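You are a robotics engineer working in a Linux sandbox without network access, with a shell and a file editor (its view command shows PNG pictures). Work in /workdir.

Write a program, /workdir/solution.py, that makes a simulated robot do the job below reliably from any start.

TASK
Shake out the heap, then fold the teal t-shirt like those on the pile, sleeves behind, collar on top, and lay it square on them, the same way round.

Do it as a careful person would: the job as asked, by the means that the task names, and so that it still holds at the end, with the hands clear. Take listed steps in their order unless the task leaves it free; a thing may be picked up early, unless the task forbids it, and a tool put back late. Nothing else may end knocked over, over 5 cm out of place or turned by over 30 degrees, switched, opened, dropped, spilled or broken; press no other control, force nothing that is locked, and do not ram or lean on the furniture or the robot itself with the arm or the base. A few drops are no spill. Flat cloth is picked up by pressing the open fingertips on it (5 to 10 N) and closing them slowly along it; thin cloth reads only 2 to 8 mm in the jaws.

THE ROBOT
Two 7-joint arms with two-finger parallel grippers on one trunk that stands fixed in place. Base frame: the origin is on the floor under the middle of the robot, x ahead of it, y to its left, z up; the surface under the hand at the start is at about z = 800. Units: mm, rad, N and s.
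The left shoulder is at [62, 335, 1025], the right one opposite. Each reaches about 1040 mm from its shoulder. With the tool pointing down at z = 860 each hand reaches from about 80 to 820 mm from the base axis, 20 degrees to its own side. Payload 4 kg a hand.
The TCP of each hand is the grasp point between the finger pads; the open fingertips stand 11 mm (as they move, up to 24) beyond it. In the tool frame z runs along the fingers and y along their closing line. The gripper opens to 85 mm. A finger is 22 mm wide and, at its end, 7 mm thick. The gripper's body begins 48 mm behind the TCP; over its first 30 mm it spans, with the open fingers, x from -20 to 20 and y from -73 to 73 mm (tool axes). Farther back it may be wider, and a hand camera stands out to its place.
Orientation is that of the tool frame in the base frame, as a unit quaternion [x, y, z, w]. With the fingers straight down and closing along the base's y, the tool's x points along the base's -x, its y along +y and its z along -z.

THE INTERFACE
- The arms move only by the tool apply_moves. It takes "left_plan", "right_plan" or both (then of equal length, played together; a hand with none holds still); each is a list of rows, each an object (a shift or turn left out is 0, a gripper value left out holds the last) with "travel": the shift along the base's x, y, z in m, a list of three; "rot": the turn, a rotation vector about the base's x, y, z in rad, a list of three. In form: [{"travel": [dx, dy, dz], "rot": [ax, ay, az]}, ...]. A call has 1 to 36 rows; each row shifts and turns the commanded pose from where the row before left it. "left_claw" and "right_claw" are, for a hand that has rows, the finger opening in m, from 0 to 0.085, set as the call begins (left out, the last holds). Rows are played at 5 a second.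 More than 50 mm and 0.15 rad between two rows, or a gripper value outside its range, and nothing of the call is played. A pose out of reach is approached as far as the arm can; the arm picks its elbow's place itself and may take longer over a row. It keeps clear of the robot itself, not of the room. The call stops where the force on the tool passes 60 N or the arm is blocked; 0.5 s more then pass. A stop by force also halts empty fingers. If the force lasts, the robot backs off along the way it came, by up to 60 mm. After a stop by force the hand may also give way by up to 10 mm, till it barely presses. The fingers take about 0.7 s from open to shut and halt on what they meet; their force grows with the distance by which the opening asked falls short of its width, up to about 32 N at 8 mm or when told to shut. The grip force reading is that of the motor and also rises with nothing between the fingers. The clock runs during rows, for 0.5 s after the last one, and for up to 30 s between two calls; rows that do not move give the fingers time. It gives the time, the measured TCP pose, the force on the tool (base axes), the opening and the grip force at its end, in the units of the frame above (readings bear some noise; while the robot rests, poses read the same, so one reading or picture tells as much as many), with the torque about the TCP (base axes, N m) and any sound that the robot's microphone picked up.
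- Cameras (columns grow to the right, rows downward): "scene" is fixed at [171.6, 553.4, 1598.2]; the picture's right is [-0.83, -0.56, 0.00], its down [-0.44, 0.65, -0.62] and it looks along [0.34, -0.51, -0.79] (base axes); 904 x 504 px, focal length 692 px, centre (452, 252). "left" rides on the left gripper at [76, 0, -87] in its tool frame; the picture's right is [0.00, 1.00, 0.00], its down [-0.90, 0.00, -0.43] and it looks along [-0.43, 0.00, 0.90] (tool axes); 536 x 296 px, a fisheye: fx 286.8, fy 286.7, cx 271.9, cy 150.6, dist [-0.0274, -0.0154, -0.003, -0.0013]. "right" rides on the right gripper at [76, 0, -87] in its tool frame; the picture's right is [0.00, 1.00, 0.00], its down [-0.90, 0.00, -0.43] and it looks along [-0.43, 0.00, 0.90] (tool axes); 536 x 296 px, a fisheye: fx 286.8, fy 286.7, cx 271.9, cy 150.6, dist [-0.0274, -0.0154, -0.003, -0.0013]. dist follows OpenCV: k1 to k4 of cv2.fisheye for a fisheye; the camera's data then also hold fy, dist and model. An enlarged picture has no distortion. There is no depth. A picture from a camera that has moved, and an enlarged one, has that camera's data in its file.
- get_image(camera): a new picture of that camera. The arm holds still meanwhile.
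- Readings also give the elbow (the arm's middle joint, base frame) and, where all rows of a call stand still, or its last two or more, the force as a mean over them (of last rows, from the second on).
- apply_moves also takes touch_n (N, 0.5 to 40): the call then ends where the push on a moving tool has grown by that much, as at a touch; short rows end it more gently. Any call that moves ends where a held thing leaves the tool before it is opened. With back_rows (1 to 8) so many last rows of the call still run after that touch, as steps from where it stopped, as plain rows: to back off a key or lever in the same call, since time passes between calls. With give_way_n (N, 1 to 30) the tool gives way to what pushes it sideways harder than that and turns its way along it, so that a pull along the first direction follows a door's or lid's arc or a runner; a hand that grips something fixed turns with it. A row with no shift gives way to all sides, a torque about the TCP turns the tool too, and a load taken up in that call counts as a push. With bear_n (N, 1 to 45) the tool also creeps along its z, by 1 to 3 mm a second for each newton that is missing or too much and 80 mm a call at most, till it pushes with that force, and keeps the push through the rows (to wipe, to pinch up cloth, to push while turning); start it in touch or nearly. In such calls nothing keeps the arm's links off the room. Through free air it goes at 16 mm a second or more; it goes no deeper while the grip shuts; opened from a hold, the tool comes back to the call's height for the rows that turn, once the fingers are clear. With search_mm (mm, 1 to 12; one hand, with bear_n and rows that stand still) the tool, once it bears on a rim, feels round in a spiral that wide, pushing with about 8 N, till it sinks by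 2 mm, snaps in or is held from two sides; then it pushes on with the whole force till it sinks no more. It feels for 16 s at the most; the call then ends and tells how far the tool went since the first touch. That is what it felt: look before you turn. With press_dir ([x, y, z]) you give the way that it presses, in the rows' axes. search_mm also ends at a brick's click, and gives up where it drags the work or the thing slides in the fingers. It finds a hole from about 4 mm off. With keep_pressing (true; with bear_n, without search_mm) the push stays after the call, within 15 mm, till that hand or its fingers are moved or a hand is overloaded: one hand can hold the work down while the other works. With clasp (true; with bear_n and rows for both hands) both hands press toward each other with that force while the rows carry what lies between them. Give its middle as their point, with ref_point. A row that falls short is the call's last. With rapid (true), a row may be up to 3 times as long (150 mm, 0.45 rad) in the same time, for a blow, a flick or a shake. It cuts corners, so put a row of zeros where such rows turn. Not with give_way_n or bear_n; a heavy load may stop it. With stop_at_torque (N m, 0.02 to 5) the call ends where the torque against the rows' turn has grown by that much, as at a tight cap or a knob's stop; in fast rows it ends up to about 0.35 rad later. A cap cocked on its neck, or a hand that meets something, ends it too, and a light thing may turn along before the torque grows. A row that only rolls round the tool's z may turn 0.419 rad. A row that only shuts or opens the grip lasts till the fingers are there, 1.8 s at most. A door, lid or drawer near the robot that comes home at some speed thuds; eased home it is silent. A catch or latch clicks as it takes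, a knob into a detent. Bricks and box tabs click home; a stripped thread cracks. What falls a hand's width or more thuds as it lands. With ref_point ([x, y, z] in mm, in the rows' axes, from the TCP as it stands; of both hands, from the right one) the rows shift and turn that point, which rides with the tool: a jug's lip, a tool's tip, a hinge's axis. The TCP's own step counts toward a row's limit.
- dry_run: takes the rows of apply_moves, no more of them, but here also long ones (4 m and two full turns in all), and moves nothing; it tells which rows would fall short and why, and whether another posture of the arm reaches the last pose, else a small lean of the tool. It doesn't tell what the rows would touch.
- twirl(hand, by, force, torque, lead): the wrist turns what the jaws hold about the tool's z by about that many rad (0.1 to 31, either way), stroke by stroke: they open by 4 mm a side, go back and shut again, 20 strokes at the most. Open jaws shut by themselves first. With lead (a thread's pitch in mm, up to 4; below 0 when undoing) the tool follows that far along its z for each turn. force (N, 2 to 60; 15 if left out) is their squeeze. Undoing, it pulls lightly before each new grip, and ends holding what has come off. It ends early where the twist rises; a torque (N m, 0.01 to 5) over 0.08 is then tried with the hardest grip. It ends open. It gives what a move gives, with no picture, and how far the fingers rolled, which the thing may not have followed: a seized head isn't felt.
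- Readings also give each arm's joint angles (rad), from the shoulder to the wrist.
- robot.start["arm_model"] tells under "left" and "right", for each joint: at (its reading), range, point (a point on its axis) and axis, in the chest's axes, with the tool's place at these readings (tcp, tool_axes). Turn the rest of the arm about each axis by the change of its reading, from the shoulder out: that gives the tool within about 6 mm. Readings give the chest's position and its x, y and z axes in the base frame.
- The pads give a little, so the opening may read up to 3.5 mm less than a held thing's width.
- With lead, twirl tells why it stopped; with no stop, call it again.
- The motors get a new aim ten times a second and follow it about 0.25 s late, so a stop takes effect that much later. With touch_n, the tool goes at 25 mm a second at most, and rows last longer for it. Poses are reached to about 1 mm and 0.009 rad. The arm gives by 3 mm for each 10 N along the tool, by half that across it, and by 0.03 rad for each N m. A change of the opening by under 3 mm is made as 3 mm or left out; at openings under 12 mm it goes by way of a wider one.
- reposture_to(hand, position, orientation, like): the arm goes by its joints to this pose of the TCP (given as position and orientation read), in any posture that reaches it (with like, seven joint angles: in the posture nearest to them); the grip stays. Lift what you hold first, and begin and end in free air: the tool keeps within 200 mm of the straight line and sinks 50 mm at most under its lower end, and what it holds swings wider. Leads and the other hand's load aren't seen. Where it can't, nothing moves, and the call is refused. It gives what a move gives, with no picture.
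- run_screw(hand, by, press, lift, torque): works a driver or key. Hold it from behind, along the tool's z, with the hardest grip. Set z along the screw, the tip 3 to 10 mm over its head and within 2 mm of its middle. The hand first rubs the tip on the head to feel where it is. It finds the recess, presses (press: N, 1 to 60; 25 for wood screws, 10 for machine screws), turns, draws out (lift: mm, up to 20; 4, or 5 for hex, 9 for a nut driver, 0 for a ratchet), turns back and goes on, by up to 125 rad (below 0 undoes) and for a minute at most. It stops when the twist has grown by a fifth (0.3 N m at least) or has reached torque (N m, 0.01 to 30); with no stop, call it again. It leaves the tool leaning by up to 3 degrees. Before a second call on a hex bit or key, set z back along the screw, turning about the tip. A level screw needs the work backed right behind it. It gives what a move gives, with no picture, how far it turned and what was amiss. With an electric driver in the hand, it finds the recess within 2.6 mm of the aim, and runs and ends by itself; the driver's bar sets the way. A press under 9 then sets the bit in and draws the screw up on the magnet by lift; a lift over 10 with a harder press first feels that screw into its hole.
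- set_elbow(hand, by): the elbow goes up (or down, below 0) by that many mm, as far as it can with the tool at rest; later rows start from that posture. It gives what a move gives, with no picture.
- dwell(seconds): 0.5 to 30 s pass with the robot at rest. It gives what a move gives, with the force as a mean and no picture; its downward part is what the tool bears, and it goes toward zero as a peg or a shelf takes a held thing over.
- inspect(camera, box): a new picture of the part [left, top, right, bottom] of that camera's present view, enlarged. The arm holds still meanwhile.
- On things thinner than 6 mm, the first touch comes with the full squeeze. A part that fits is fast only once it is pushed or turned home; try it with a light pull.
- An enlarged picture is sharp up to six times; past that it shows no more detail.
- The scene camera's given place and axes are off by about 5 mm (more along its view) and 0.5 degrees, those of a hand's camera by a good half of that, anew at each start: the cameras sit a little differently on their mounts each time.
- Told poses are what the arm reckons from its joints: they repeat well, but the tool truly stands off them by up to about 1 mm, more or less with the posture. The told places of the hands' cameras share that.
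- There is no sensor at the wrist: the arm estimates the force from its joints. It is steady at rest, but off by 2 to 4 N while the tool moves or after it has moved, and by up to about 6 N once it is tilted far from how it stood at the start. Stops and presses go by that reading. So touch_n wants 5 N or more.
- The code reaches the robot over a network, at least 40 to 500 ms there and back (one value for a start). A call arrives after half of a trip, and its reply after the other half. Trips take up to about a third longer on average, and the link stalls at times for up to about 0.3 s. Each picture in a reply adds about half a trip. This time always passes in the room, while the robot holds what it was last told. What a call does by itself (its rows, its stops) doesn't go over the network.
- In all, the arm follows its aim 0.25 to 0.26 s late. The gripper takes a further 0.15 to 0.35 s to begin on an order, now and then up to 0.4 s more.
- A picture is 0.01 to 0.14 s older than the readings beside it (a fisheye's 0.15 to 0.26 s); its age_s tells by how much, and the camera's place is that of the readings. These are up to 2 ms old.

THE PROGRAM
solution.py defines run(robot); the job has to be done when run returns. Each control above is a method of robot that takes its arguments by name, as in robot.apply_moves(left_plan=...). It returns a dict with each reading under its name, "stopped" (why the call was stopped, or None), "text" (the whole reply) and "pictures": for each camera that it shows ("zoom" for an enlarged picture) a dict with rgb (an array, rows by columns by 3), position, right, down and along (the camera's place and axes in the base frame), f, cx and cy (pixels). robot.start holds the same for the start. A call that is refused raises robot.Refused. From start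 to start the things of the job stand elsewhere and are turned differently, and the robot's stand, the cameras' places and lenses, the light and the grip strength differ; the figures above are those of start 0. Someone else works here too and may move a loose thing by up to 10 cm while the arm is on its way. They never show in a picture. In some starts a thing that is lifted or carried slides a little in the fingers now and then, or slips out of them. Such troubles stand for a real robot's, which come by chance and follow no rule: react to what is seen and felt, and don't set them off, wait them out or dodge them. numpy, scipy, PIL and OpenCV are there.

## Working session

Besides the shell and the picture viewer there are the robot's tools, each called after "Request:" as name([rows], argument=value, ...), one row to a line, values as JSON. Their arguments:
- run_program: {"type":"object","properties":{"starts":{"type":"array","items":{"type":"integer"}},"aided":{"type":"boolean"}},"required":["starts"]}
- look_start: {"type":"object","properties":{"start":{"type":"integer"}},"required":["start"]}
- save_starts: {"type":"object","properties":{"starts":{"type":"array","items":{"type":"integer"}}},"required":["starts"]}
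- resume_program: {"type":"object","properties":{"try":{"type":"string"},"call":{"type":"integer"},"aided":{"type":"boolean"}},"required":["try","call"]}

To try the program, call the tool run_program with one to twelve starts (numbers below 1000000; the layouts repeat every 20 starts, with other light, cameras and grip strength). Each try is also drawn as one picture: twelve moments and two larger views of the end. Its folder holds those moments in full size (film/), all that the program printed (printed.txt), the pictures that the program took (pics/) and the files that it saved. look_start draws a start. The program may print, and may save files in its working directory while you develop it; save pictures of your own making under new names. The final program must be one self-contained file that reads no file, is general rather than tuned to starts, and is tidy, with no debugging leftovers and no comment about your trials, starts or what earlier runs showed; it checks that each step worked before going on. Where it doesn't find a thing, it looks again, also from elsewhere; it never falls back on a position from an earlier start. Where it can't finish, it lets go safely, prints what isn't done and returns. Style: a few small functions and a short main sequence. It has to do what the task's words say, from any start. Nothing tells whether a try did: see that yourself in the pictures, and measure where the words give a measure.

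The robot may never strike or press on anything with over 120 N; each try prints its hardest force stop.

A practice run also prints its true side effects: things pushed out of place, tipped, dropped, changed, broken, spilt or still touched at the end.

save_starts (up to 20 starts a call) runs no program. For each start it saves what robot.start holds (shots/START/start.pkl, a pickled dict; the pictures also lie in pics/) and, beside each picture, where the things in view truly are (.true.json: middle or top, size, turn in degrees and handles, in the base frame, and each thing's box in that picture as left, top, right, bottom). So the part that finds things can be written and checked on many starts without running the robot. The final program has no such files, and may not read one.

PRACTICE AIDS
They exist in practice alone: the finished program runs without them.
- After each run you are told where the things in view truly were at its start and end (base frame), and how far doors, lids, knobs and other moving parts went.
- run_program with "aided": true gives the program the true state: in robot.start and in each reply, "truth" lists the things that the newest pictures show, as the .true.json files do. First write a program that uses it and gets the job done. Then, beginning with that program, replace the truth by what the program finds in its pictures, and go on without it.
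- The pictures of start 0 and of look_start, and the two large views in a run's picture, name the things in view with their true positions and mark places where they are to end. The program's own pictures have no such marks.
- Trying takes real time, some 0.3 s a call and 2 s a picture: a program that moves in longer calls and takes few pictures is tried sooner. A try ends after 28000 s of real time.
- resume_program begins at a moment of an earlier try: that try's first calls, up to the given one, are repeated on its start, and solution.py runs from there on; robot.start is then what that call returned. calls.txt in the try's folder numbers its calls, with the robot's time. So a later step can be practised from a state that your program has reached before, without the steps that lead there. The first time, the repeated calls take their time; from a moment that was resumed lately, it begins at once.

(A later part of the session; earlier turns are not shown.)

```bash
cd /workdir && ls dev runs | head -150 && cat dev/vis.py
```

```text
dev:
build.sh
e1.py
e2.py
e3.py
e4.py
e5.py
e6.py
e7.py
e8.py
fake.py
geo.py
hooks.py
job.py
job010.py
job011.py
kin.py
lib.py
lib2.py
mot.py
mot011.py
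sheet.py
sol007.py
t1.py
t2.py
t3.py
t4.py
t5.py
t6.py
t7.py
t8.py
tops.py
vis.py
vis011.py

runs:
002_start2
003_start17
003_start2
003_start3
004_start1
004_start10
004_start16
005_start0
005_start1
005_start10
005_start11
005_start2
005_start3
005_start4
005_start5
005_start6
005_start7
005_start8
005_start9
006_start0
006_start1
006_start11
007_start0
007_start1
007_start10
007_start11
007_start2
007_start3
007_start4
007_start5
007_start6
007_start7
007_start8
007_start9
008_start1
009_start3
010_start0
010_start1
010_start11
010_start13
010_start14
010_start2
010_start3
010_start4
010_start5
010_start6
010_start7
010_start8
011_start0
011_start1
011_start11
011_start13
011_start14
011_start2
011_start3
011_start4
011_start5
011_start6
011_start7
011_start8
012_start10
012_start11
012_start12
012_start13
012_start15
012_start16
012_start17
012_start18
012_start19
012_start2
012_start3
012_start9
"""Shake out the teal t-shirt, fold it like those on the pile and lay it on them. Units: mm and degrees."""
from collections import namedtuple
from contextlib import suppress

import cv2
import numpy as np
from scipy import ndimage, optimize
from scipy.spatial.transform import Rotation


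class Trouble(Exception):
    """A step did not work."""


# ---------------------------------------------------------------- geometry
def unit(v):
    return np.asarray(v, float) / (np.linalg.norm(v) + 1e-9)


def heading(deg):
    return np.array([np.cos(np.radians(deg)), np.sin(np.radians(deg))])


def bearing(v):
    return float(np.degrees(np.arctan2(v[1], v[0])))


def wrap(deg, period=360):
    return (deg + period / 2) % period - period / 2


def turned(points, deg):
    c, s = heading(deg)
    return np.asarray(points, float) @ np.array([[c, s], [-s, c]])


def clip(polygon, side):
    """The part of a polygon where side (a value for each corner) is not negative."""
    out = []
    for i in range(len(polygon)):
        if (side[i - 1] < 0) != (side[i] < 0):
            out.append(polygon[i - 1] + (polygon[i] - polygon[i - 1]) * side[i - 1] / (side[i - 1] - side[i]))
        if side[i] >= 0:
            out.append(polygon[i])
    return np.array(out).reshape(-1, 2)


# ---------------------------------------------------------------- the shirt's shape
# In the shirt's own axes x runs from the hem to the top of the collar, where it is 0.
# A pose is (x, y of the chest, heading of the collar); with a crease, its normal's heading and its distance follow.
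NECK, SHOULDER_SEAM, SLEEVE_TIP, HEM_CORNER = (0, 53), (-42, 138), (-95, 245), (-422, 157)
HALF = np.array([NECK, SHOULDER_SEAM, SLEEVE_TIP, (-180, 198), (-170, 161), HEM_CORNER], float)
OUTLINE = np.vstack([[(-18, 0)], HALF, HALF[::-1] * (1, -1)])
CHEST = np.array([-100.0, 0.0])


def crease_distance(pose, points):
    """How far points of the shirt lie beyond its crease."""
    return turned(points - CHEST, pose[2]) @ heading(pose[3]) - pose[4]


def on_table(pose, points):
    """Where points of the shirt lie."""
    where = turned(points - CHEST, pose[2]) + pose[:2]
    if len(pose) == 3:
        return where
    return where - 2 * np.multiply.outer(np.maximum(crease_distance(pose, points), 0), heading(pose[3]))


def to_shirt(pose, points):
    return turned(points - pose[:2], -pose[2]) + CHEST


def layers(pose):
    """The outline on the table and, with a crease, that of the part which is folded over."""
    if len(pose) == 3:
        return [on_table(pose, OUTLINE)]
    return [on_table(pose, clip(OUTLINE, side * crease_distance(pose, OUTLINE))) for side in (-1, 1)]


def bare(pose, point):
    """Whether a point of the shirt lies well clear of what is folded over or under."""
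    if len(pose) == 3:
        return True
    other = layers(pose)[int(crease_distance(pose, point) < 0)].astype(np.float32)
    return len(other) < 3 or cv2.pointPolygonTest(other, on_table(pose, point).tolist(), True) < -12


# ---------------------------------------------------------------- seeing
TABLE = 800.0
PX = 2.0
GRID = np.stack(np.meshgrid(np.arange(180, 960, PX), np.arange(-560, 660, PX), indexing="ij"), -1)
Pile = namedtuple("Pile", "middle turn size sun top")


def top_view(pic, z):
    """Hue, saturation and brightness at the points of GRID, for things that lie at height z."""
    ray = np.dstack([GRID, np.full(GRID.shape[:2], z)]) - pic["position"]
    depth = np.maximum(ray @ pic["along"], 1.0)
    u = pic["cx"] + pic["f"] * (ray @ pic["right"]) / depth
    v = pic["cy"] + pic["f"] * (ray @ pic["down"]) / depth
    view = cv2.remap(pic["rgb"], u.astype(np.float32) - 0.5, v.astype(np.float32) - 0.5, cv2.INTER_LINEAR)
    return np.moveaxis(cv2.cvtColor(view, cv2.COLOR_RGB2HSV).astype(int), -1, 0)


def area(mask):
    return mask.sum() * PX**2


def biggest(mask):
    labels, count = ndimage.label(mask)
    return labels == 1 + np.argmax(np.bincount(labels.ravel())[1:]) if count else mask


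def blob(mask, gap):
    """The biggest patch of a mask, without specks, holes and gaps up to that width."""
    for operation, size in ((cv2.MORPH_OPEN, 6), (cv2.MORPH_CLOSE, gap)):
        disc = cv2.getStructuringElement(cv2.MORPH_ELLIPSE, (int(size / PX) | 1,) * 2)
        mask = cv2.morphologyEx(mask.astype(np.uint8), operation, disc)
    return ndimage.binary_fill_holes(biggest(mask > 0))


def rim(mask):
    contour = max(cv2.findContours(mask.astype(np.uint8), cv2.RETR_EXTERNAL, cv2.CHAIN_APPROX_NONE)[0], key=len)
    return GRID[contour[:, 0, 1], contour[:, 0, 0]]


def printed_sun(mask, hue, sat):
    """The yellow disc that a shirt has on its chest."""
    return biggest(ndimage.binary_erosion(mask, iterations=2) & (hue > 15) & (hue < 40) & (sat > 120))


def paint(polygons, shape, origin, px):
    canvas = np.zeros(shape, np.uint8)
    for polygon in polygons:
        if len(polygon) > 2:
            cv2.fillPoly(canvas, [np.round((polygon - origin)[:, ::-1] / px * 16).astype(np.int32)], 1, shift=4)
    return canvas


class Shirt:
    """What a picture shows of the teal shirt, and how well an outline lies on it."""
    PX, SIZE = 4.0, (220, 220)

    def __init__(self, pic, z=TABLE + 5):
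        hue, sat, val = top_view(pic, z)
        mask = blob((hue > 62) & (hue < 101) & (sat > 60) & (val > 18), 10)
        if area(mask) < 8000:
            raise Trouble("the shirt is not in view")
        sun, depth = printed_sun(mask, hue, sat), ndimage.distance_transform_edt(mask) * PX
        self.points, self.edge, self.area = GRID[mask], rim(mask), area(mask)
        self.middle, self.core = self.points.mean(0), GRID.reshape(-1, 2)[depth.argmax()]
        self.face_up = area(sun) > 250
        self.sun = GRID[sun].mean(0) if self.face_up else None
        self.shadows = area((depth > 10) & (val < 0.5 * np.median(val[mask])))
        self.origin = self.middle - self.PX * self.SIZE[0] / 2
        self.seen = self.paint([self.edge])

    def paint(self, polygons):
        return paint(polygons, self.SIZE, self.origin, self.PX)

    def overlap(self, pose):
        model = self.paint(layers(pose))
        return np.count_nonzero(model & self.seen) / np.count_nonzero(model | self.seen)

    def polish(self, pose):
        simplex = np.vstack([pose, pose + np.diag([15, 15, 6, 6, 15][:len(pose)])])
        return optimize.minimize(lambda p: -self.overlap(p), pose, method="Nelder-Mead",
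                                 options=dict(initial_simplex=simplex, xatol=0.5, fatol=1e-3)).x

    def best_of(self, guesses, count):
        return max((self.polish(pose) for pose in sorted(guesses, key=self.overlap)[-count:]), key=self.overlap)

    def fit_flat(self):
        return self.best_of([np.r_[self.middle + 90 * heading(turn), turn] for turn in range(0, 360, 10)], 3)

    def fit_creased(self):
        """Try each long side as the crease: mirrored there, the shirt must show its whole outline."""
        hull = cv2.approxPolyDP(cv2.convexHull(self.edge.astype(np.float32)), 14, True)[:, 0].astype(float)
        guesses = []
        for a, b in sorted(zip(hull, np.roll(hull, 1, 0)), key=lambda side: -np.linalg.norm(side[0] - side[1]))[:3]:
            normal = unit(turned(b - a, 90))
            normal *= np.sign((a - self.middle) @ normal)
            opened = self.paint([self.edge, self.edge - 2 * np.outer((self.edge - a) @ normal, normal)])
            for turn in range(0, 360, 10):
                outline = turned(OUTLINE - CHEST, turn)
                low, shape = outline.min(0), tuple((np.ptp(outline, axis=0) / self.PX + 2).astype(int))
                match = cv2.matchTemplate(opened, paint([outline], shape, low, self.PX), cv2.TM_CCORR)
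                chest = self.origin + self.PX * np.array(np.unravel_index(match.argmax(), match.shape)) - low
                guesses.append(np.r_[chest, turn, bearing(normal), abs((a - chest) @ normal)])
        return self.best_of(guesses, 7)

    def nearest(self, point):
        return self.edge[np.argmin(np.linalg.norm(self.edge - point, axis=1))]

    def tip(self, where):
        """The point of the edge that stands out most near that place."""
        near = self.edge[np.linalg.norm(self.edge - self.nearest(where), axis=1) < 45]
        return near[np.argmax(near @ unit(where - self.middle))]

    def half_width(self, pose, side, station):
        """How far the edge lies from the middle line, on one side and at one station along the shirt."""
        along, across = to_shirt(pose, self.points).T
        return np.median([np.max(side * across[abs(along - station - d) < 5], initial=0) for d in range(-40, 41, 10)])

    def squared(self, pose, stations):
        """The pose moved onto the middle line and the top end of a shirt whose sides are folded in."""
        off = [(self.half_width(pose, 1, s) - self.half_width(pose, -1, s)) / 2 for s in stations]
        slope, offset = np.polyfit(stations, off, 1)
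        pose = np.r_[on_table(pose, (CHEST[0], offset + slope * CHEST[0])), pose[2] + np.degrees(np.arctan(slope))]
        return np.r_[pose[:2] + to_shirt(pose, self.edge)[:, 0].max() * heading(pose[2]), pose[2]]

    def size(self, turn):
        return np.ptp(turned(self.edge, -turn), axis=0)

    def is_box(self, turn, size, slack):
        """Whether the shirt fills a rectangle of about that size."""
        return np.all(abs(self.size(turn) - size) < slack) and self.area > 0.82 * np.prod(self.size(turn))


def see_pile(pic, z):
    """The top shirt of the pile, taken to lie at height z."""
    hue, sat, val = top_view(pic, z)
    face = blob(((hue < 7) | (hue > 168)) & (sat > 110) & (val > 40) & (GRID[..., 0] > 290), 14)
    sun = printed_sun(face, hue, sat)
    lettering = ndimage.binary_erosion(face, iterations=3) & (sat < 100)
    if area(face) < 20000 or area(sun) < 250 or area(lettering) < 100:
        raise Trouble("the pile is not in view")
    middle, size, turn = cv2.minAreaRect(rim(face).astype(np.float32))
    if size[0] < size[1]:
        size, turn = size[::-1], turn + 90
    if (GRID[sun].mean(0) - GRID[lettering].mean(0)) @ heading(turn) < 0:
        turn += 180
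    return Pile(np.array(middle), wrap(turn), np.array(size) + 10, GRID[sun].mean(0), z)
```

```bash
cd /workdir && cat dev/mot.py
```

```text
# ---------------------------------------------------------------- moving
# A hand's pose is (x, y, z of the shut fingertips, lean along x, lean along y, yaw); its place is (x, y, z, yaw).
# At yaw 0 the camera is on the far side and the fingers close along y.
# A grip is (spot on the table, direction in which the fingers close).
HANDS = ("left", "right")
OTHER = {"left": "right", "right": "left"}
SIDE = {"left": 1, "right": -1}
SHOULDER = {"left": np.array([62.0, 335.0, 1025.0]), "right": np.array([62.0, -335.0, 1025.0])}
LOOKOUT = {"left": np.array([390.0, 230, 1310, 25, 0, 0]), "right": np.array([380.0, -250, 1180, 25, 0, 0])}
POSTURE = {"left": [0.2, -0.1, -0.2, 1.1, 0.1, 1.7, -0.4], "right": [0.1, -0.3, -0.2, 1.7, 0.1, 1.3, -0.3]}
TIP, WRIST, UPPER_ARM, FOREARM = 23.0, 333.0, 420.0, 314.0
TOOL_PARTS = np.array([(85, 0, -110), (0, 0, -110), (0, 0, -220), (0, 0, -WRIST)])
PART_RADII = np.array([25, 60, 55, 55])
SHELF_X, SHELF_Z = 635.0, 1320.0
SLOW, BRISK, FAST = 28, 45, 110  # mm a row
JAWS = 40  # the opening with which a pinch begins
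STILL = {"travel": [0, 0, 0]}


def leaning(lean):
    return Rotation.from_rotvec(np.radians([lean[1], -lean[0], 0]))


def orientation(pose):
    return leaning(pose[3:5]) * Rotation.from_euler("xz", [180, pose[5]], degrees=True)


def tcp(pose):
    return pose[:3] - TIP * orientation(pose).apply([0, 0, 1])


def raised(pose, by):
    return pose + by * np.eye(len(pose))[2]


def row(a, b):
    return {"travel": ((tcp(b) - tcp(a)) / 1000).tolist(),
            "rot": (orientation(b) * orientation(a).inv()).as_rotvec().tolist()}


def outward(hand, point):
    return bearing(np.asarray(point[:2]) - SHOULDER[hand][:2])


def comfortable(hand, pose):
    """Whether the arm takes this pose well inside its limits and clear of the shelf."""
    turn = orientation(pose)
    along = turn.apply([0, 0, 1])
    arm = pose[:3] - WRIST * along - SHOULDER[hand]
    reach, ahead = np.linalg.norm(arm), heading(outward(hand, pose))
    if not 270 < reach < 695:
        return False
    at_wrist = np.arccos((reach**2 + FOREARM**2 - UPPER_ARM**2) / (2 * reach * FOREARM))
    rise = np.arctan2(arm[2], arm[:2] @ ahead) - at_wrist
    bend = np.arccos(np.r_[np.cos(rise) * ahead, np.sin(rise)] @ along)
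    x, _, z = (pose[:3] + turn.apply(TOOL_PARTS)).T + PART_RADII
    return bend < 1.85 and np.all(x - SHELF_X < 3 * np.maximum(SHELF_Z - z, 0))


def tilts(hand, tips, most):
    """Tilts in the order of preference: of two hands, the nearer one leans back from the other."""
    gap = sum(np.subtract(tip[:2], tips[hand][:2]) for tip in tips.values())
    return sorted(range(0, most + 1, 2), key=lambda tilt: abs(tilt - 26 * max(unit(gap)[0], 0)))


def carrying(hand, places):
    """The pose for places[hand]."""
    *tip, yaw = places[hand]
    for tilt in tilts(hand, places, 90):
        pose = np.r_[tip, tilt * heading(outward(hand, tip)), yaw]
        if comfortable(hand, pose):
            return pose
    raise Trouble(f"the {hand} hand cannot reach {np.round(tip)}")


def pinching(hand, grips, turn=0):
    """The pose with both fingertips on grips[hand], closing as nearly along its direction as the reach allows.

    The yaw leaves the wrist room for the turn that is to follow."""
    spot, across = grips[hand]
    out = outward(hand, spot)
    easy = (out - 40 * SIDE[hand] - turn) / 2
    for share in np.linspace(1, 0, 7):
        toward = out + share * wrap(bearing(across) + 90 - out, 180)
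        yaw = easy + wrap(toward - easy, 180)
        for tilt in tilts(hand, {h: grip[0] for h, grip in grips.items()}, 50):
            heel = 11 * min(tilt / 10, 1) * heading(tilt)
            pose = np.r_[spot + heel[0] * heading(toward), TABLE + heel[1], tilt * heading(toward), yaw]
            if comfortable(hand, pose):
                return pose
    raise Trouble(f"the {hand} hand cannot reach {np.round(spot)}")


class Arms:
    """The two arms, and their newest readings."""

    def __init__(self, robot):
        self.robot, self.now, self.shut = robot, dict(robot.start), set()
        self.yaw = dict.fromkeys(HANDS, 0.0)

    def call(self, name, **args):
        try:
            reply = getattr(self.robot, name)(**args)
        except self.robot.Refused as why:
            raise Trouble(why) from None
        self.now.update(reply)
        if reply.get("stopped") and "touch_n" not in args:
            raise Trouble(reply["stopped"])
        return reply

    def pose(self, hand):
        turn = Rotation.from_quat(self.now[hand + "_orientation"])
        along = turn.apply([0, 0, 1])
        lean = unit(along[:2]) * np.degrees(np.arccos(np.clip(-along[2], -1, 1)))
        yaw = bearing((leaning(lean).inv() * turn).apply([1, 0, 0]))
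        return np.r_[self.now[hand + "_position"] + TIP * along, lean, self.yaw[hand] + wrap(yaw - self.yaw[hand])]

    def place(self, hand):
        return self.pose(hand)[[0, 1, 2, 5]]

    def holds(self, hand, thickness=1.0):
        return hand in self.shut and self.now[hand + "_opening"] > thickness

    def check_hold(self, hands):
        for hand in hands:
            if not self.holds(hand):
                raise Trouble(f"the {hand} hand holds no cloth")

    def play(self, rows, opening=None, **options):
        if opening is not None:
            options.update({hand + "_claw": opening / 1000 for hand in rows})
            self.shut = self.shut - set(rows) if opening else self.shut | set(rows)
        for first in range(0, max(map(len, rows.values())), 36):
            self.call("apply_moves", **{hand + "_plan": rows[hand][first:first + 36] for hand in rows}, **options)

    def stay(self, hands, count=1, opening=None, **options):
        self.play({hand: [STILL] * count for hand in hands}, opening, **options)

    def move(self, paths, step=BRISK, opening=None):
        """Go through the given poses, all hands in time with each other."""
        swing = 7.5 * max(step / BRISK, 1)
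        track = [np.array([self.pose(hand) for hand in paths])]
        for goal in np.stack(list(paths.values()), 1):
            shift, turn = (np.linalg.norm(part, axis=1).max() for part in np.hsplit(goal - track[-1], 2))
            track += list(np.linspace(track[-1], goal, int(max(shift / step, turn / swing)) + 2)[1:])
        rows = {hand: list(map(row, poses, poses[1:])) for hand, poses in zip(paths, np.stack(track, 1))}
        self.yaw.update({hand: (self.yaw[hand] + path[-1][5]) / 2 for hand, path in paths.items()})
        self.play(rows, opening, rapid=step > BRISK)
        self.yaw.update({hand: self.pose(hand)[5] for hand in paths})
        for hand, path in paths.items():
            if np.abs(self.pose(hand) - path[-1]).max() > 15:
                raise Trouble(f"the {hand} hand fell short")

    def route(self, paths, step):
        """Poses, about a step apart, along straight legs through the given places."""
        places = [np.array([self.place(hand) for hand in paths])]
        for goal in np.stack(list(paths.values()), 1):
            count = np.linalg.norm((goal - places[-1])[:, :3], axis=1).max() / (0.95 * step)
            places += list(np.linspace(places[-1], goal, int(count) + 2)[1:])
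        return {hand: [carrying(hand, dict(zip(paths, both))) for both in places[1:]] for hand in paths}

    def travel(self, paths, step=BRISK):
        self.move(self.route(paths, step), step)

    def carry(self, paths, step=BRISK):
        self.travel(paths, step)
        self.check_hold(paths)

    def reach(self, poses, opening=None):
        """Take empty hands to the given poses."""
        paths = self.route({hand: [pose[[0, 1, 2, 5]]] for hand, pose in poses.items()}, FAST)
        self.move({hand: path[:-1] + [poses[hand]] for hand, path in paths.items()}, FAST, opening)

    def press(self, rows, force, opening=None):
        self.play(rows, opening, bear_n=force, press_dir=[0, 0, -1])

    def set_down(self, grips, opening, force, above=7, turn=0):
        """Press the open fingertips on the cloth."""
        poses = {hand: pinching(hand, grips, turn) for hand in grips}
        self.reach({hand: raised(pose, 90) for hand, pose in poses.items()}, opening)
        self.move({hand: [raised(pose, above + 18), raised(pose, above)] for hand, pose in poses.items()})
        self.press({hand: [STILL] * (5 + above // 5) for hand in grips}, force)

    def shut_on_cloth(self, hands, force):
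        self.press({hand: [STILL] for hand in hands}, force, 0)
        self.check_hold(hands)

    def pinch(self, grips, turn=0):
        self.set_down(grips, JAWS, 7, turn=turn)
        self.shut_on_cloth(grips, 7)

    def scoop(self, grips, opening):
        """Pinch a thick edge: the inner finger stays on it while the outer one sweeps all its layers in."""
        self.set_down(grips, opening, 10, above=20)
        rows = {hand: [STILL, {"travel": [*(opening / 4000 * inward).tolist(), 0]}, STILL, STILL]
                for hand, (_, inward) in grips.items()}
        for share in (2 / 3, 1 / 3):
            self.press(rows, 10, share * opening)
        self.shut_on_cloth(grips, 10)

    def grab(self, hand, spot):
        """Pinch cloth that lies at an unknown height."""
        self.reach({hand: raised(pinching(hand, {hand: (spot, (0, 1))}), 160)}, JAWS)
        self.move({hand: [raised(self.pose(hand), -60)]})
        self.play({hand: [{"travel": [0, 0, -0.005]}] * 19}, touch_n=6)
        self.press({hand: [STILL] * 6}, 7)
        self.shut_on_cloth([hand], 7)

    def let_go(self, hands, opening=36):
        self.stay(hands, 1, opening)
        self.travel({hand: [raised(self.place(hand), 70 * (self.place(hand)[2] < 1000))] for hand in hands})

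    def shake(self, hands):
        jolt = [{"travel": [0, 0, dz]} for dz in (-0.11, 0, 0.11, 0)]
        self.play({hand: jolt * 2 for hand in hands}, rapid=True)
        self.check_hold(hands)

    def unwind(self):
        """Bring an arm that is not at its lookout in the usual posture there by its joints."""
        for hand in ("right", "left"):
            twist = np.abs(np.subtract(self.now[hand + "_joint angles"], POSTURE[hand])).max()
            if twist > 1.0 or np.abs(self.pose(hand) - LOOKOUT[hand]).max() > 15:
                self.call("reposture_to", hand=hand, position=tcp(LOOKOUT[hand]).tolist(),
                          orientation=orientation(LOOKOUT[hand]).as_quat().tolist(), like=POSTURE[hand])
                self.yaw[hand] = 0.0

    def withdraw(self):
        with suppress(Trouble):
            self.reach(LOOKOUT, 85)
        self.unwind()

    def picture(self, hand, box=(68, 0, 468, 296)):
        self.call("dwell", seconds=0.5)
        return self.call("inspect", camera=hand, box=list(box))["pictures"]["zoom"]


def slant(left, right):
    """The turn of the line between the hands: 0 with the left one on the left, 90 with it nearer than the other."""
    return wrap(bearing(left - right) - 90)


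def between(arms):
    """Middle, length and slant of the line between the hands."""
    left, right = arms.pose("left")[:3], arms.pose("right")[:3]
    return (left + right) / 2, np.linalg.norm(left - right), slant(left, right)


def carry_pair(arms, span, stations, step=BRISK):
    """Carry with both hands through stations (x, y, z, slant). The grips turn with the line between them."""
    middle, _, turn = between(arms)
    track = [np.r_[middle, turn]]
    for station in stations:
        track += list(np.linspace(track[-1], station, int(abs(station[3] - track[-1][3]) / 15) + 2)[1:])
    arms.carry({hand: [np.r_[(x, y) + turned((0, SIDE[hand] * span / 2), to), z, arms.pose(hand)[5] + to - turn]
                       for x, y, z, to in track[1:]] for hand in HANDS}, step)
```

```bash
cd /workdir && cat dev/job.py; cat dev/hooks.py; cat dev/e8.py; cat dev/build.sh
```

```text
# ---------------------------------------------------------------- where to take hold
MIDDLE, RIGHT_END = 230.0, -40.0  # y of the middle and of the right end of the free part of the table
BITE = 28


def edge_grip(shirt, near, inward, bite=BITE):
    """A grip with one finger on the table and the other that far in on the cloth."""
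    return shirt.nearest(near) + (bite - JAWS / 2) * inward, inward


def corner_grip(shirt, corner):
    around = shirt.points[np.linalg.norm(shirt.points - corner, axis=1) < 50]
    return edge_grip(shirt, corner, unit(around.mean(0) - corner))


def within_reach(grips):
    with suppress(Trouble):
        return all(pinching(hand, grips)[1] > RIGHT_END for hand in grips)
    return False


def suits_both(pair):
    return abs(slant(pair[0][0], pair[1][0])) < 108 and within_reach(dict(zip(HANDS, pair)))


def end_grip(shirt, hand, origin):
    """A grip on the point farthest from the origin that the hand reaches."""
    for corner in shirt.edge[np.argsort(-np.linalg.norm(shirt.edge - origin, axis=1))][::3]:
        grips = {hand: corner_grip(shirt, corner)}
        if within_reach(grips):
            return grips
    raise Trouble("the shirt is out of reach")


def lands_on_face(shirt, pair):
    """Whether the shirt, lifted by these grips and laid down away from the robot, will lie on its face."""
    (left, _), (right, _) = pair
    return (turned(left - right, -90) @ (shirt.middle - left) > 0) == shirt.face_up


def hem_grips(shirt, pose):
    """Grips (left, right) on the corners of the hem, if both lie bare."""
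    corners = np.multiply(HEM_CORNER, [(1, 1), (1, -1)])
    if not all(bare(pose, corner + (20, 0)) for corner in corners):
        return None
    pair = [corner_grip(shirt, shirt.tip(on_table(pose, corner))) for corner in corners]
    return max(filter(suits_both, (pair, pair[::-1])), key=lambda p: lands_on_face(shirt, p), default=None)


def shoulder_grips(shirt, pose):
    """Grips (left, right) on the shoulders, where they lie bare, and the span of cloth between them."""
    pair, span = [], -0.8 * BITE
    for side in (-1, 1):
        inward = unit((-1, -0.45 * side))
        outs = sorted(range(95, 220, 10), key=lambda out: abs(out - 163))
        spots = [np.array([np.interp(out, HALF[:3, 1], HALF[:3, 0]), side * out]) for out in outs]
        spots = [spot for spot in spots if bare(pose, spot) and bare(pose, spot + BITE * inward)
                 and (len(pose) == 3 or crease_distance(pose, spot) < 0)]
        if not spots:
            return None
        pair.append(edge_grip(shirt, on_table(pose, spots[0]), turned(inward, pose[2])))
        span += abs(spots[0][1])
    return (pair, span) if span > 230 and suits_both(pair) else None


def end_grips(shirt, pose, end, station, inside):
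    """Grips on the corners of a folded shirt at the collar's end (1) or the other end (-1), the far one first."""
    along, across = to_shirt(pose, shirt.points).T
    pair = []
    for side in (1, -1):
        out = side * (shirt.half_width(pose, side, station) - 20)
        edge = end * np.max(end * along[abs(across - out) < 6])
        pair.append((on_table(pose, (edge - end * inside, out)), -end * heading(pose[2])))
    return pair


# ---------------------------------------------------------------- shaking out
PARK = {"left": (270, 540, 1100, 0), "right": (400, -250, 1150, 0)}
DIAGONAL = 478  # about the span of a shirt held by a sleeve and the opposite corner of the hem


def look(arms):
    """The shirt as the nearer hand's camera shows it, or else the scene camera."""
    arms.withdraw()
    for hand in HANDS:
        with suppress(Trouble):
            shirt = Shirt(arms.picture(hand))
            if hand == "right" or shirt.middle[1] > 0:
                return shirt
    return Shirt(arms.call("get_image", camera="scene")["pictures"]["scene"])


def park(arms, hand):
    arms.travel({hand: [PARK[hand]]}, FAST)


def hang_and_drag(arms, hand, depth=530):
    """Shake the shirt by the one point that the hand holds, and draw it out on the table towards that hand's side."""
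    def at(out, up):
        return 480, MIDDLE + SIDE[hand] * out, TABLE + up, 0

    x, y, z, yaw = arms.place(hand)
    arms.carry({hand: [(min(x, 560), (y + MIDDLE) / 2, max(z, 1100), yaw / 2), at(-130, 600)]}, 90)
    arms.shake([hand])
    arms.carry({hand: [at(280 - depth, depth), at(300 - depth / 2, 0.54 * depth), at(310, 75)]}, 70)


def hoist(arms, span):
    (x, y, z), _, turn = between(arms)
    carry_pair(arms, span, [(x + (470 - x) / 4, y + (MIDDLE - y) / 4, z + 110, turn),
                            (470, MIDDLE, 1130, turn / 2), (440, MIDDLE, 1300, 0)], 80)


def stretch(arms):
    """Draw the hands apart till the cloth between them is taut; gives the span to carry it with."""
    count = int(np.clip((520 - between(arms)[1]) / 20, 1, 9))
    arms.play({hand: [{"travel": [0, 0.01 * SIDE[hand], 0]}] * count for hand in HANDS}, touch_n=5)
    return between(arms)[1] - 12


def shake_and_lay(arms, depth):
    """Shake what both hands hold and lay it down away from the robot. It hangs down by about that depth."""
    hoist(arms, between(arms)[1])
    span = stretch(arms)
    log("STRETCHED", round(span + 12))
    carry_pair(arms, span, [(430, MIDDLE, 1300, 0)])
    arms.shake(HANDS)
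    near, far = 530 - 0.62 * depth, 590 + 0.35 * depth
    carry_pair(arms, span, [(near + share * (far - near), MIDDLE, TABLE + 12 + height * depth, 0)
                            for share, height in ((0, 0.95), (0.35, 0.55), (0.7, 0.2), (1, 0))])
    arms.let_go(HANDS)


def shake_out(arms, shirt):
    """Hang the shirt by its lowest end, hand after hand, till two opposite corners are held; lay it down by them."""
    hand = "right" if shirt.core[1] < MIDDLE else "left"
    park(arms, OTHER[hand])
    arms.grab(hand, shirt.core)
    log("OP shake_out", hand, arms.now[hand + "_opening"])
    for count in range(6):
        if count:
            arms.let_go([OTHER[hand]])
            park(arms, OTHER[hand])
        hang_and_drag(arms, hand, 530 if count else 400)
        hand = OTHER[hand]
        arms.reach({hand: np.array([390.0, MIDDLE + SIDE[hand] * 150, 1250, 25, 0, 0])}, 85)
        arms.pinch(end_grip(Shirt(arms.picture(hand)), hand, arms.pose(OTHER[hand])[:2]))
        log("SPAN", round(between(arms)[1]), arms.now[hand + "_opening"])
        if between(arms)[1] > DIAGONAL - 3 * count:
            break
    shake_and_lay(arms, 320)


def pinch_pair(arms, pair, goal):
    """Pinch with both hands, ready to turn to the goal's slant."""
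    arms.pinch(dict(zip(HANDS, pair)), turn=goal - slant(pair[0][0], pair[1][0]))


def spread(arms, pair, span):
    """Shake the shirt by its shoulders and lay it flat, the same side up, with the collar to the right."""
    pinch_pair(arms, pair, 90)
    log("OP spread", round(span), arms.now["left_opening"], arms.now["right_opening"])
    hoist(arms, span)
    arms.shake(HANDS)
    carry_pair(arms, span, [(490, 310, 1240, 45), (525, 420, 1170, 90)], 60)
    carry_pair(arms, span, [(525, 240, 960, 90), (525, 110, 840, 90), (525, 60, 808, 90)])
    arms.let_go(HANDS, JAWS)


def open_grips(shirt, pose):
    """Grips on the hem and on the shoulders, as far as the shirt lies flat or with just one crease."""
    if shirt.overlap(pose) < 0.87:
        pose = shirt.fit_creased()
        log("CREASED", round(shirt.overlap(pose), 3), np.round(pose))
        if shirt.overlap(pose) < 0.9:
            return None, None
    return hem_grips(shirt, pose), shoulder_grips(shirt, pose)


def lay_flat(arms):
    """Work on the shirt till it lies flat on its face with the collar to the right."""
    shake_out(arms, look(arms))
    spreads = 0
    for _ in range(7):
        shirt = look(arms)
        pose = shirt.fit_flat()
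        log("FIT", int(shirt.area), shirt.face_up, round(shirt.overlap(pose), 3), np.round(pose))
        if shirt.overlap(pose) > 0.945 - 0.01 * spreads and not shirt.face_up and abs(wrap(pose[2] + 90)) < 8:
            return shirt, pose
        hem, shoulders = open_grips(shirt, pose)
        if hem and (not shoulders or shirt.face_up and lands_on_face(shirt, hem)):
            log("OP hem", np.round([g[0] for g in hem]).tolist())
            pinch_pair(arms, hem, 0)
            shake_and_lay(arms, 450)
            spreads = 0
        elif shoulders and spreads < 3:
            spread(arms, *shoulders)
            spreads += 1
        else:
            break
    raise Trouble("the shirt does not lie flat")


# ---------------------------------------------------------------- folding
FOLDED = np.array([232.0, 184.0])
UPPER, LOWER = -115, -350  # stations along the shirt: at the sleeves and near the hem
HEM_GOAL = -84  # the station to which the hem is carried


def fold_over(arms, direction, lengths, rise, height):
    """Take each grip by its length along the direction, in an arc, and let go."""
    def arc(length, angle):
        return np.r_[direction * length * (1 - np.cos(angle)) / 2,
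                     rise * angle / np.pi + height * length / 2 * np.sin(angle), 0]

    arms.travel({hand: [arms.place(hand) + arc(length, angle) for angle in np.linspace(0, np.pi, 9)[1:]]
                 for hand, length in lengths.items()})
    arms.let_go(HANDS, 28)


def fold_side(arms, shirt, pose, side, creases):
    """Fold one side, with its sleeve, onto the back; the crease lies that far out at the sleeve and at the hem."""
    inward = turned((0, -side), pose[2])
    grips = {"right": edge_grip(shirt, on_table(pose, (-112, side * 238)), inward),
             "left": edge_grip(shirt, on_table(pose, (-385, side * 157)), inward, 24)}
    arms.pinch(grips)
    lengths = {hand: 2 * (side * to_shirt(pose, arms.pose(hand)[:2])[1] - crease) - 32
               for hand, crease in zip(grips, creases)}
    log("FOLD", side, np.round(creases), np.round(list(lengths.values())), arms.now["left_opening"], arms.now["right_opening"])
    fold_over(arms, inward, lengths, 10, 0.7)


def fold_sides(arms, shirt, pose):
    half = FOLDED[1] / 2
    fold_side(arms, shirt, pose, 1, (half, half))
    shirt = look(arms)
    close_view(arms)
    pose = shirt.polish(np.r_[pose, pose[2] + 90, half])
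    log("FIRST", round(shirt.overlap(pose), 3), np.round(pose))
    if shirt.overlap(pose) < 0.9:
        raise Trouble("the first side is not folded in")
    pose = pose[:3]
    creases = [FOLDED[1] - shirt.half_width(pose, 1, station) for station in (UPPER, LOWER)]
    fold_side(arms, shirt, pose, -1, np.clip(creases, half - 10, half + 10))
    shirt = look(arms)
    close_view(arms)
    pose = shirt.squared(pose, (UPPER, LOWER))
    log("STRIP", np.round(pose), np.round(shirt.size(pose[2])), round(shirt.area / np.prod(shirt.size(pose[2])), 3))
    if not shirt.is_box(pose[2], (432, FOLDED[1] + 8), (30, 24)):
        raise Trouble("the second side is not folded in")
    return shirt, pose


def fold_hem(arms, shirt, pose):
    arms.pinch(dict(zip(HANDS, end_grips(shirt, pose, -1, LOWER, BITE - JAWS / 2))))
    lengths = {hand: HEM_GOAL - to_shirt(pose, arms.pose(hand)[:2])[0] for hand in HANDS}
    log("HEM", np.round(list(lengths.values())), arms.now["left_opening"], arms.now["right_opening"])
    fold_over(arms, heading(pose[2]), lengths, 16, 0.65)
    shirt = look(arms)
    close_view(arms)
    pose = shirt.squared(pose, (-70, -160))
    log("BUNDLE", np.round(pose), np.round(shirt.size(pose[2])), round(shirt.area / np.prod(shirt.size(pose[2])), 3))
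    if not shirt.is_box(pose[2], FOLDED + (0, 10), 24):
        raise Trouble("the hem is not folded up")
    return shirt, pose


# ---------------------------------------------------------------- stacking
def find_pile(arms):
    """The pile's top shirt, from two places."""
    for middle in (-250, -150, -350):
        pics = []
        for y in (middle + 70, middle - 70):
            arms.reach({"right": np.r_[LOOKOUT["right"][0], y, LOOKOUT["right"][2:]]}, 85)
            pics.append(arms.picture("right"))
        with suppress(Trouble):
            low, high = (see_pile(pics[0], z).sun[1] - see_pile(pics[1], z).sun[1] for z in (TABLE, TABLE + 50))
            views = [see_pile(pic, TABLE + 50 * low / (low - high)) for pic in pics]
            return Pile(*(np.mean(values, 0) for values in zip(*views)))
    raise Trouble("the pile is not in view")


def pick_up(arms, shirt, pose):
    """Take the folded shirt by its shoulders; gives the span of the grips and how far the collar lies beyond them."""
    pair = end_grips(shirt, pose, 1, -70, P["scoop"] / 2 - 4)[::-1]
    arms.scoop(dict(zip(HANDS, pair)), P["scoop"])
    log("PICK", P["scoop"], arms.now["left_opening"], arms.now["right_opening"])
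    left, right = (to_shirt(pose, spot + P["scoop"] / 2 * inward) for spot, inward in pair)
    arms.move({hand: [arms.pose(hand) + np.r_[-30 * heading(pose[2]), 75, 0, 0, 0]] for hand in HANDS})
    log("LIFTED", arms.now["left_opening"], arms.now["right_opening"])
    return np.linalg.norm(left - right), -(left[0] + right[0]) / 2


def lay_on_pile(arms, pile, length, span, collar):
    """Let the shirt hang, draw it over the pile from the near side, and stroke the collar flat on leaving."""
    def at(ahead, up):
        return *(pile.middle + turned((ahead, -4), pile.turn)), pile.top + up, pile.turn

    (x, y, z), _, turn = between(arms)
    hang, end = length - collar + 15, length / 2 - collar
    carry_pair(arms, span, [(x - 20, y + 80, z + 110, turn), (x - 40, y + 90, z + 220, turn)])
    debug_view(arms)
    carry_pair(arms, span, [(440, 60, pile.top + hang + 70, pile.turn), at(-length / 2 - 10, hang + 50)])
    debug_view(arms)
    carry_pair(arms, span, [at(end - (1 - share) * hang, 30 + height * (hang - 30))
                            for share, height in ((0, 1), (0.35, 0.78), (0.7, 0.45), (0.92, 0.15), (1, 0))], SLOW)
    arms.press({hand: [STILL] * 6 for hand in HANDS}, 4)
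    debug_view(arms)
    arms.move({hand: [raised(arms.pose(hand), 8)] for hand in HANDS})
    arms.stay(HANDS, 1, 30)
    arms.move({hand: [arms.pose(hand) + np.r_[P["wipe"] * heading(pile.turn), 0, 0, 0, 0]] for hand in HANDS}, 12)
    arms.let_go(HANDS, 30)


def check_pile(arms, pile):
    """Make sure that the shirt lies smooth and square on the pile, face up and the same way round."""
    arms.reach({"left": LOOKOUT["left"], "right": np.r_[pile.middle - (40, 0), LOOKOUT["right"][2:]]}, 85)
    shirt = Shirt(arms.picture("right", (148, 0, 388, 240)), pile.top + 22)
    edge = turned(shirt.edge - pile.middle, -pile.turn)
    overhang = np.array([edge.max(0), -edge.min(0)]) - pile.size / 2
    log("CHECK", np.round(overhang).tolist(), np.round(shirt.size(pile.turn)), round(shirt.area / np.prod(shirt.size(pile.turn)), 3), shirt.shadows, shirt.face_up and np.round(shirt.sun - pile.sun))
    if abs(overhang).max() > 22 or not shirt.is_box(pile.turn, pile.size, 25):
        raise Trouble("the shirt is not square on the pile")
    if not shirt.face_up or np.linalg.norm(shirt.sun - pile.sun) > 25 or shirt.shadows > 1000:
        raise Trouble("the shirt does not lie smooth on the pile")


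def put_down(arms):
    """Empty the hands over the table, whatever has gone wrong."""
    laden = [hand for hand in HANDS if arms.holds(hand) and arms.pose(hand)[2] > TABLE + 30]
    with suppress(Trouble):
        for hand in laden[-1:]:
            arms.let_go([OTHER[hand]])
            park(arms, OTHER[hand])
            hang_and_drag(arms, hand)
    with suppress(Trouble):
        arms.let_go(HANDS)


def fold_and_stack(arms):
    shirt, pose = lay_flat(arms)
    close_view(arms)
    shirt, pose = fold_sides(arms, shirt, pose)
    shirt, pose = fold_hem(arms, shirt, pose)
    pile = find_pile(arms)
    log("PILE", [np.round(v, 1).tolist() for v in pile])
    lay_on_pile(arms, pile, shirt.size(pose[2])[0], *pick_up(arms, shirt, pose))
    check_pile(arms, pile)


def run(robot):
    arms = Arms(robot)
    with suppress(Trouble):
        arms.unwind()
    for _ in range(10):
        try:
            fold_and_stack(arms)
            print("The teal shirt lies folded on the pile.")
            return
        except Trouble as why:
            print(f"Trouble: {why}.")
            log("TROUBLE", round(arms.now["time"]), why)
            put_down(arms)
        if arms.now["time"] > 1400:
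            break
    print("Not done: the teal shirt does not lie neatly folded on the pile.")

import time, traceback
P = dict(cap=400, scoop=56, wipe=30)
_LOG = []
def log(*a):
    _LOG.append(" ".join(str(x) for x in a))
    with open("log.txt", "w") as f: f.write("\n".join(_LOG) + "\n")
def debug_view(arms):
    arms.call("get_image", camera="scene")
def close_view(arms):
    arms.call("inspect", camera="left", box=[148, 0, 388, 240])
_T0 = time.time()
def _logged(self, name, **args):
    self.n = getattr(self, "n", 0) + 1
    try: r = getattr(self.robot, name)(**args)
    except self.robot.Refused as why:
        log("REFUSED", name, why); raise Trouble(why) from None
    self.now.update(r); s = self.now
    import inspect as _i
    who = [f.function for f in _i.stack()[1:7] if f.function not in ("play", "move", "stay", "carry", "travel", "press", "run", "main", "<dictcomp>")][:2]
    g = lambda h: f"{np.round(self.pose(h)).astype(int).tolist()} f{np.round(s[h+'_wrist_force']).astype(int).tolist()} o{s[h+'_opening']:.1f}"
    extra = [l for l in r["text"].split("\n") if ":" not in l or not l.startswith(("time", "left", "right", "chest", "truth"))]
    pics = name in ("inspect", "get_image")
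    log(f"#{self.n} t={s['time']:.1f} w={time.time()-_T0:.0f} {name[:7]} {'<'.join(who)} L{g('left')} R{g('right')}", r["stopped"] or "", "" if pics else " | ".join(extra)[:400])
    if name == "dwell": _LOG.pop()
    elif not pics: log("      q", np.round(s["left_joint angles"], 1).tolist(), np.round(s["right_joint angles"], 1).tolist())
    else:
        for t in r.get("truth", []):
            if "teal" in t["name"]: log("   TRUTH", {k: t[k] for k in ("own_corners", "neck", "lies_open", "top_z", "corners")})
    if s["time"] > P["cap"]: raise RuntimeError("time cap")
    if r.get("stopped") and "touch_n" not in args: raise Trouble(r["stopped"])
    return r
Arms.call = _logged
def layout_of(robot):
    d = [np.linalg.norm(np.r_[robot.start["left_position"], robot.start["right_position"]] - k) for k in KEYS]
    return int(np.argmin(d))
KEYS = [[456.0, 430.7, 1112.8, 372.6, -50.1, 1042.2], [422.9, 342.1, 1085.2, 375.9, -10.4, 1110.2], [436.1, 324.6, 1120.9, 455.7, -64.6, 1119.3], [446.8, 309.7, 1081.2, 372.3, -53.8, 1152.7], [382.4, 386.2, 1151.1, 374.0, -40.9, 1119.7], [508.5, 390.8, 1109.1, 375.5, -9.5, 1082.4], [458.6, 427.6, 1092.0, 371.9, -56.9, 1155.9], [441.3, 445.5, 1097.7, 375.6, -15.1, 1096.5], [433.2, 453.9, 1080.6, 376.3, -21.5, 1042.8], [359.7, 285.9, 1170.4, 375.7, -17.2, 1085.7], [410.2, 356.8, 1149.2, 375.1, -27.2, 1133.3], [451.0, 435.7, 1089.6, 374.3, -37.1, 1042.2], [441.6, 376.2, 1108.4, 376.2, -9.1, 1118.8], [436.1, 324.4, 1110.5, 450.8, -89.2, 1092.6], [480.9, 402.5, 1064.6, 371.8, -55.0, 1148.3], [420.7, 342.8, 1131.4, 375.5, -19.3, 1146.2], [478.4, 405.6, 1068.8, 373.9, -40.9, 1077.4], [372.0, 269.4, 1146.7, 376.1, -16.3, 1143.0], [417.7, 347.9, 1160.9, 453.7, -75.7, 1066.1], [395.3, 373.3, 1155.8, 371.3, -58.3, 1156.8]]

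_run = run
def run(robot):
    k = layout_of(robot); k = ORDER.index(k) if k in ORDER else 0
    P.update(cap=480, scoop=(56, 62)[k % 2], wipe=(30, 45)[k // 2 % 2])
    log(k, P)
    try: _run(robot)
    except Exception: log(traceback.format_exc())
ORDER=[9,10,12,15,16,17,18,19,2,3,11,13]
cd /workdir; cat dev/vis.py dev/mot.py dev/job.py dev/hooks.py dev/${1:-e8}.py > solution.py
```

```bash
cd /workdir && ls; ls tries 2>/dev/null | head -100; ls runs/012_start10; ls runs/012_start10/film runs/012_start10/pics | head -100; grep -v '^#\|^      q\|TRUTH' runs/012_start10/log.txt
```

```text
dev
pics
runs
shots
solution.py
start0
calls.txt
film
film.png
log.txt
pics
printed.txt
solution.py
runs/012_start10/film:
00_0s.png
01_32s.png
02_58s.png
03_86s.png
04_115s.png
05_150s.png
06_188s.png
07_235s.png
08_297s.png
09_372s.png
10_408s.png
11_481s.png

runs/012_start10/pics:
000_left.json
000_left.png
000_right.json
000_right.png
000_scene.json
000_scene.png
007_zoom.json
007_zoom.png
023_zoom.json
023_zoom.png
040_zoom.json
040_zoom.png
057_zoom.json
057_zoom.png
074_zoom.json
074_zoom.png
090_zoom.json
090_zoom.png
106_zoom.json
106_zoom.png
123_zoom.json
123_zoom.png
140_zoom.json
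140_zoom.png
141_zoom.json
141_zoom.png
152_zoom.json
152_zoom.png
153_zoom.json
153_zoom.png
164_zoom.json
164_zoom.png
165_zoom.json
165_zoom.png
177_zoom.json
177_zoom.png
178_zoom.json
178_zoom.png
181_zoom.json
181_zoom.png
184_zoom.json
184_zoom.png
195_scene.json
195_scene.png
197_scene.json
197_scene.png
200_scene.json
200_scene.png
208_zoom.json
208_zoom.png
213_zoom.json
213_zoom.png
215_zoom.json
215_zoom.png
229_zoom.json
229_zoom.png
243_zoom.json
243_zoom.png
1 {'cap': 480, 'scoop': 62, 'wipe': 30}
OP shake_out right 10.4
SPAN 212 3.6
SPAN 411 3.6
SPAN 450 2.9
SPAN 447 3.6
SPAN 454 3.1
SPAN 458 2.9
STRETCHED 474
FIT 89352 False 0.622 [546. 270. 142.]
CREASED 0.95 [578. 281. 146.   4. 127.]
OP spread 288 3.1 3.1
FIT 139088 False 0.957 [520.  90. 265.]
FOLD 1 [92. 92.] [245.  92.] 2.3 2.9
FIRST 0.955 [533.  93. 266. 354.  95.]
FOLD -1 [90. 82.] [188.  91.] 3.6 4.4
STRIP [519.  87. 264.] [439. 189.] 0.93
HEM [346. 344.] 2.9 4.7
BUNDLE [519. 101. 267.] [223. 193.] 0.895
PILE [[446.5, -262.2], 2.4, [225.6, 189.3], [437.3, -261.5], 837.7]
PICK 62 4.7 7.5
LIFTED 3.9 6.8
CHECK [[-18.0, 7.0], [13.0, 5.0]] [221. 201.] 0.856 1316.0 [-28.   1.]
TROUBLE 396 the shirt does not lie smooth on the pile
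OP shake_out right 3.6
SPAN 320 2.3
SPAN 478 2.9
STRETCHED 502
Traceback (most recent call last):
  File "solution.py", line 903, in run
    try: _run(robot)
         ~~~~^^^^^^^
  File "solution.py", line 850, in run
    fold_and_stack(arms)
    ~~~~~~~~~~~~~~^^^^^^
  File "solution.py", line 834, in fold_and_stack
    shirt, pose = lay_flat(arms)
                  ~~~~~~~~^^^^^^
  File "solution.py", line 675, in lay_flat
    shake_out(arms, look(arms))
    ~~~~~~~~~^^^^^^^^^^^^^^^^^^
  File "solution.py", line 644, in shake_out
    shake_and_lay(arms, 320)
    ~~~~~~~~~~~~~^^^^^^^^^^^
  File "solution.py", line 619, in shake_and_lay
    carry_pair(arms, span, [(430, MIDDLE, 1300, 0)])
    ~~~~~~~~~~^^^^^^^^^^^^^^^^^^^^^^^^^^^^^^^^^^^^^^
  File "solution.py", line 490, in carry_pair
    arms.carry({hand: [np.r_[(x, y) + turned((0, SIDE[hand] * span / 2), to), z, arms.pose(hand)[5] + to - turn]
    ~~~~~~~~~~^^^^^^^^^^^^^^^^^^^^^^^^^^^^^^^^^^^^^^^^^^^^^^^^^^^^^^^^^^^^^^^^^^^^^^^^^^^^^^^^^^^^^^^^^^^^^^^^^^
  File "solution.py", line 402, in carry
    self.travel(paths, step)
    ~~~~~~~~~~~^^^^^^^^^^^^^
  File "solution.py", line 399, in travel
    self.move(self.route(paths, step), step)
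    ~~~~~~~~~^^^^^^^^^^^^^^^^^^^^^^^^^^^^^^^
  File "solution.py", line 384, in move
    self.play(rows, opening, rapid=step > BRISK)
    ~~~~~~~~~^^^^^^^^^^^^^^^^^^^^^^^^^^^^^^^^^^^
  File "solution.py", line 370, in play
    self.call("apply_moves", **{hand + "_plan": rows[hand][first:first + 36] for hand in rows}, **options)
    ~~~~~~~~~^^^^^^^^^^^^^^^^^^^^^^^^^^^^^^^^^^^^^^^^^^^^^^^^^^^^^^^^^^^^^^^^^^^^^^^^^^^^^^^^^^^^^^^^^^^^^
  File "solution.py", line 889, in _logged
    if s["time"] > P["cap"]: raise RuntimeError("time cap")
                             ^^^^^^^^^^^^^^^^^^^^^^^^^^^^^^
RuntimeError: time cap
```

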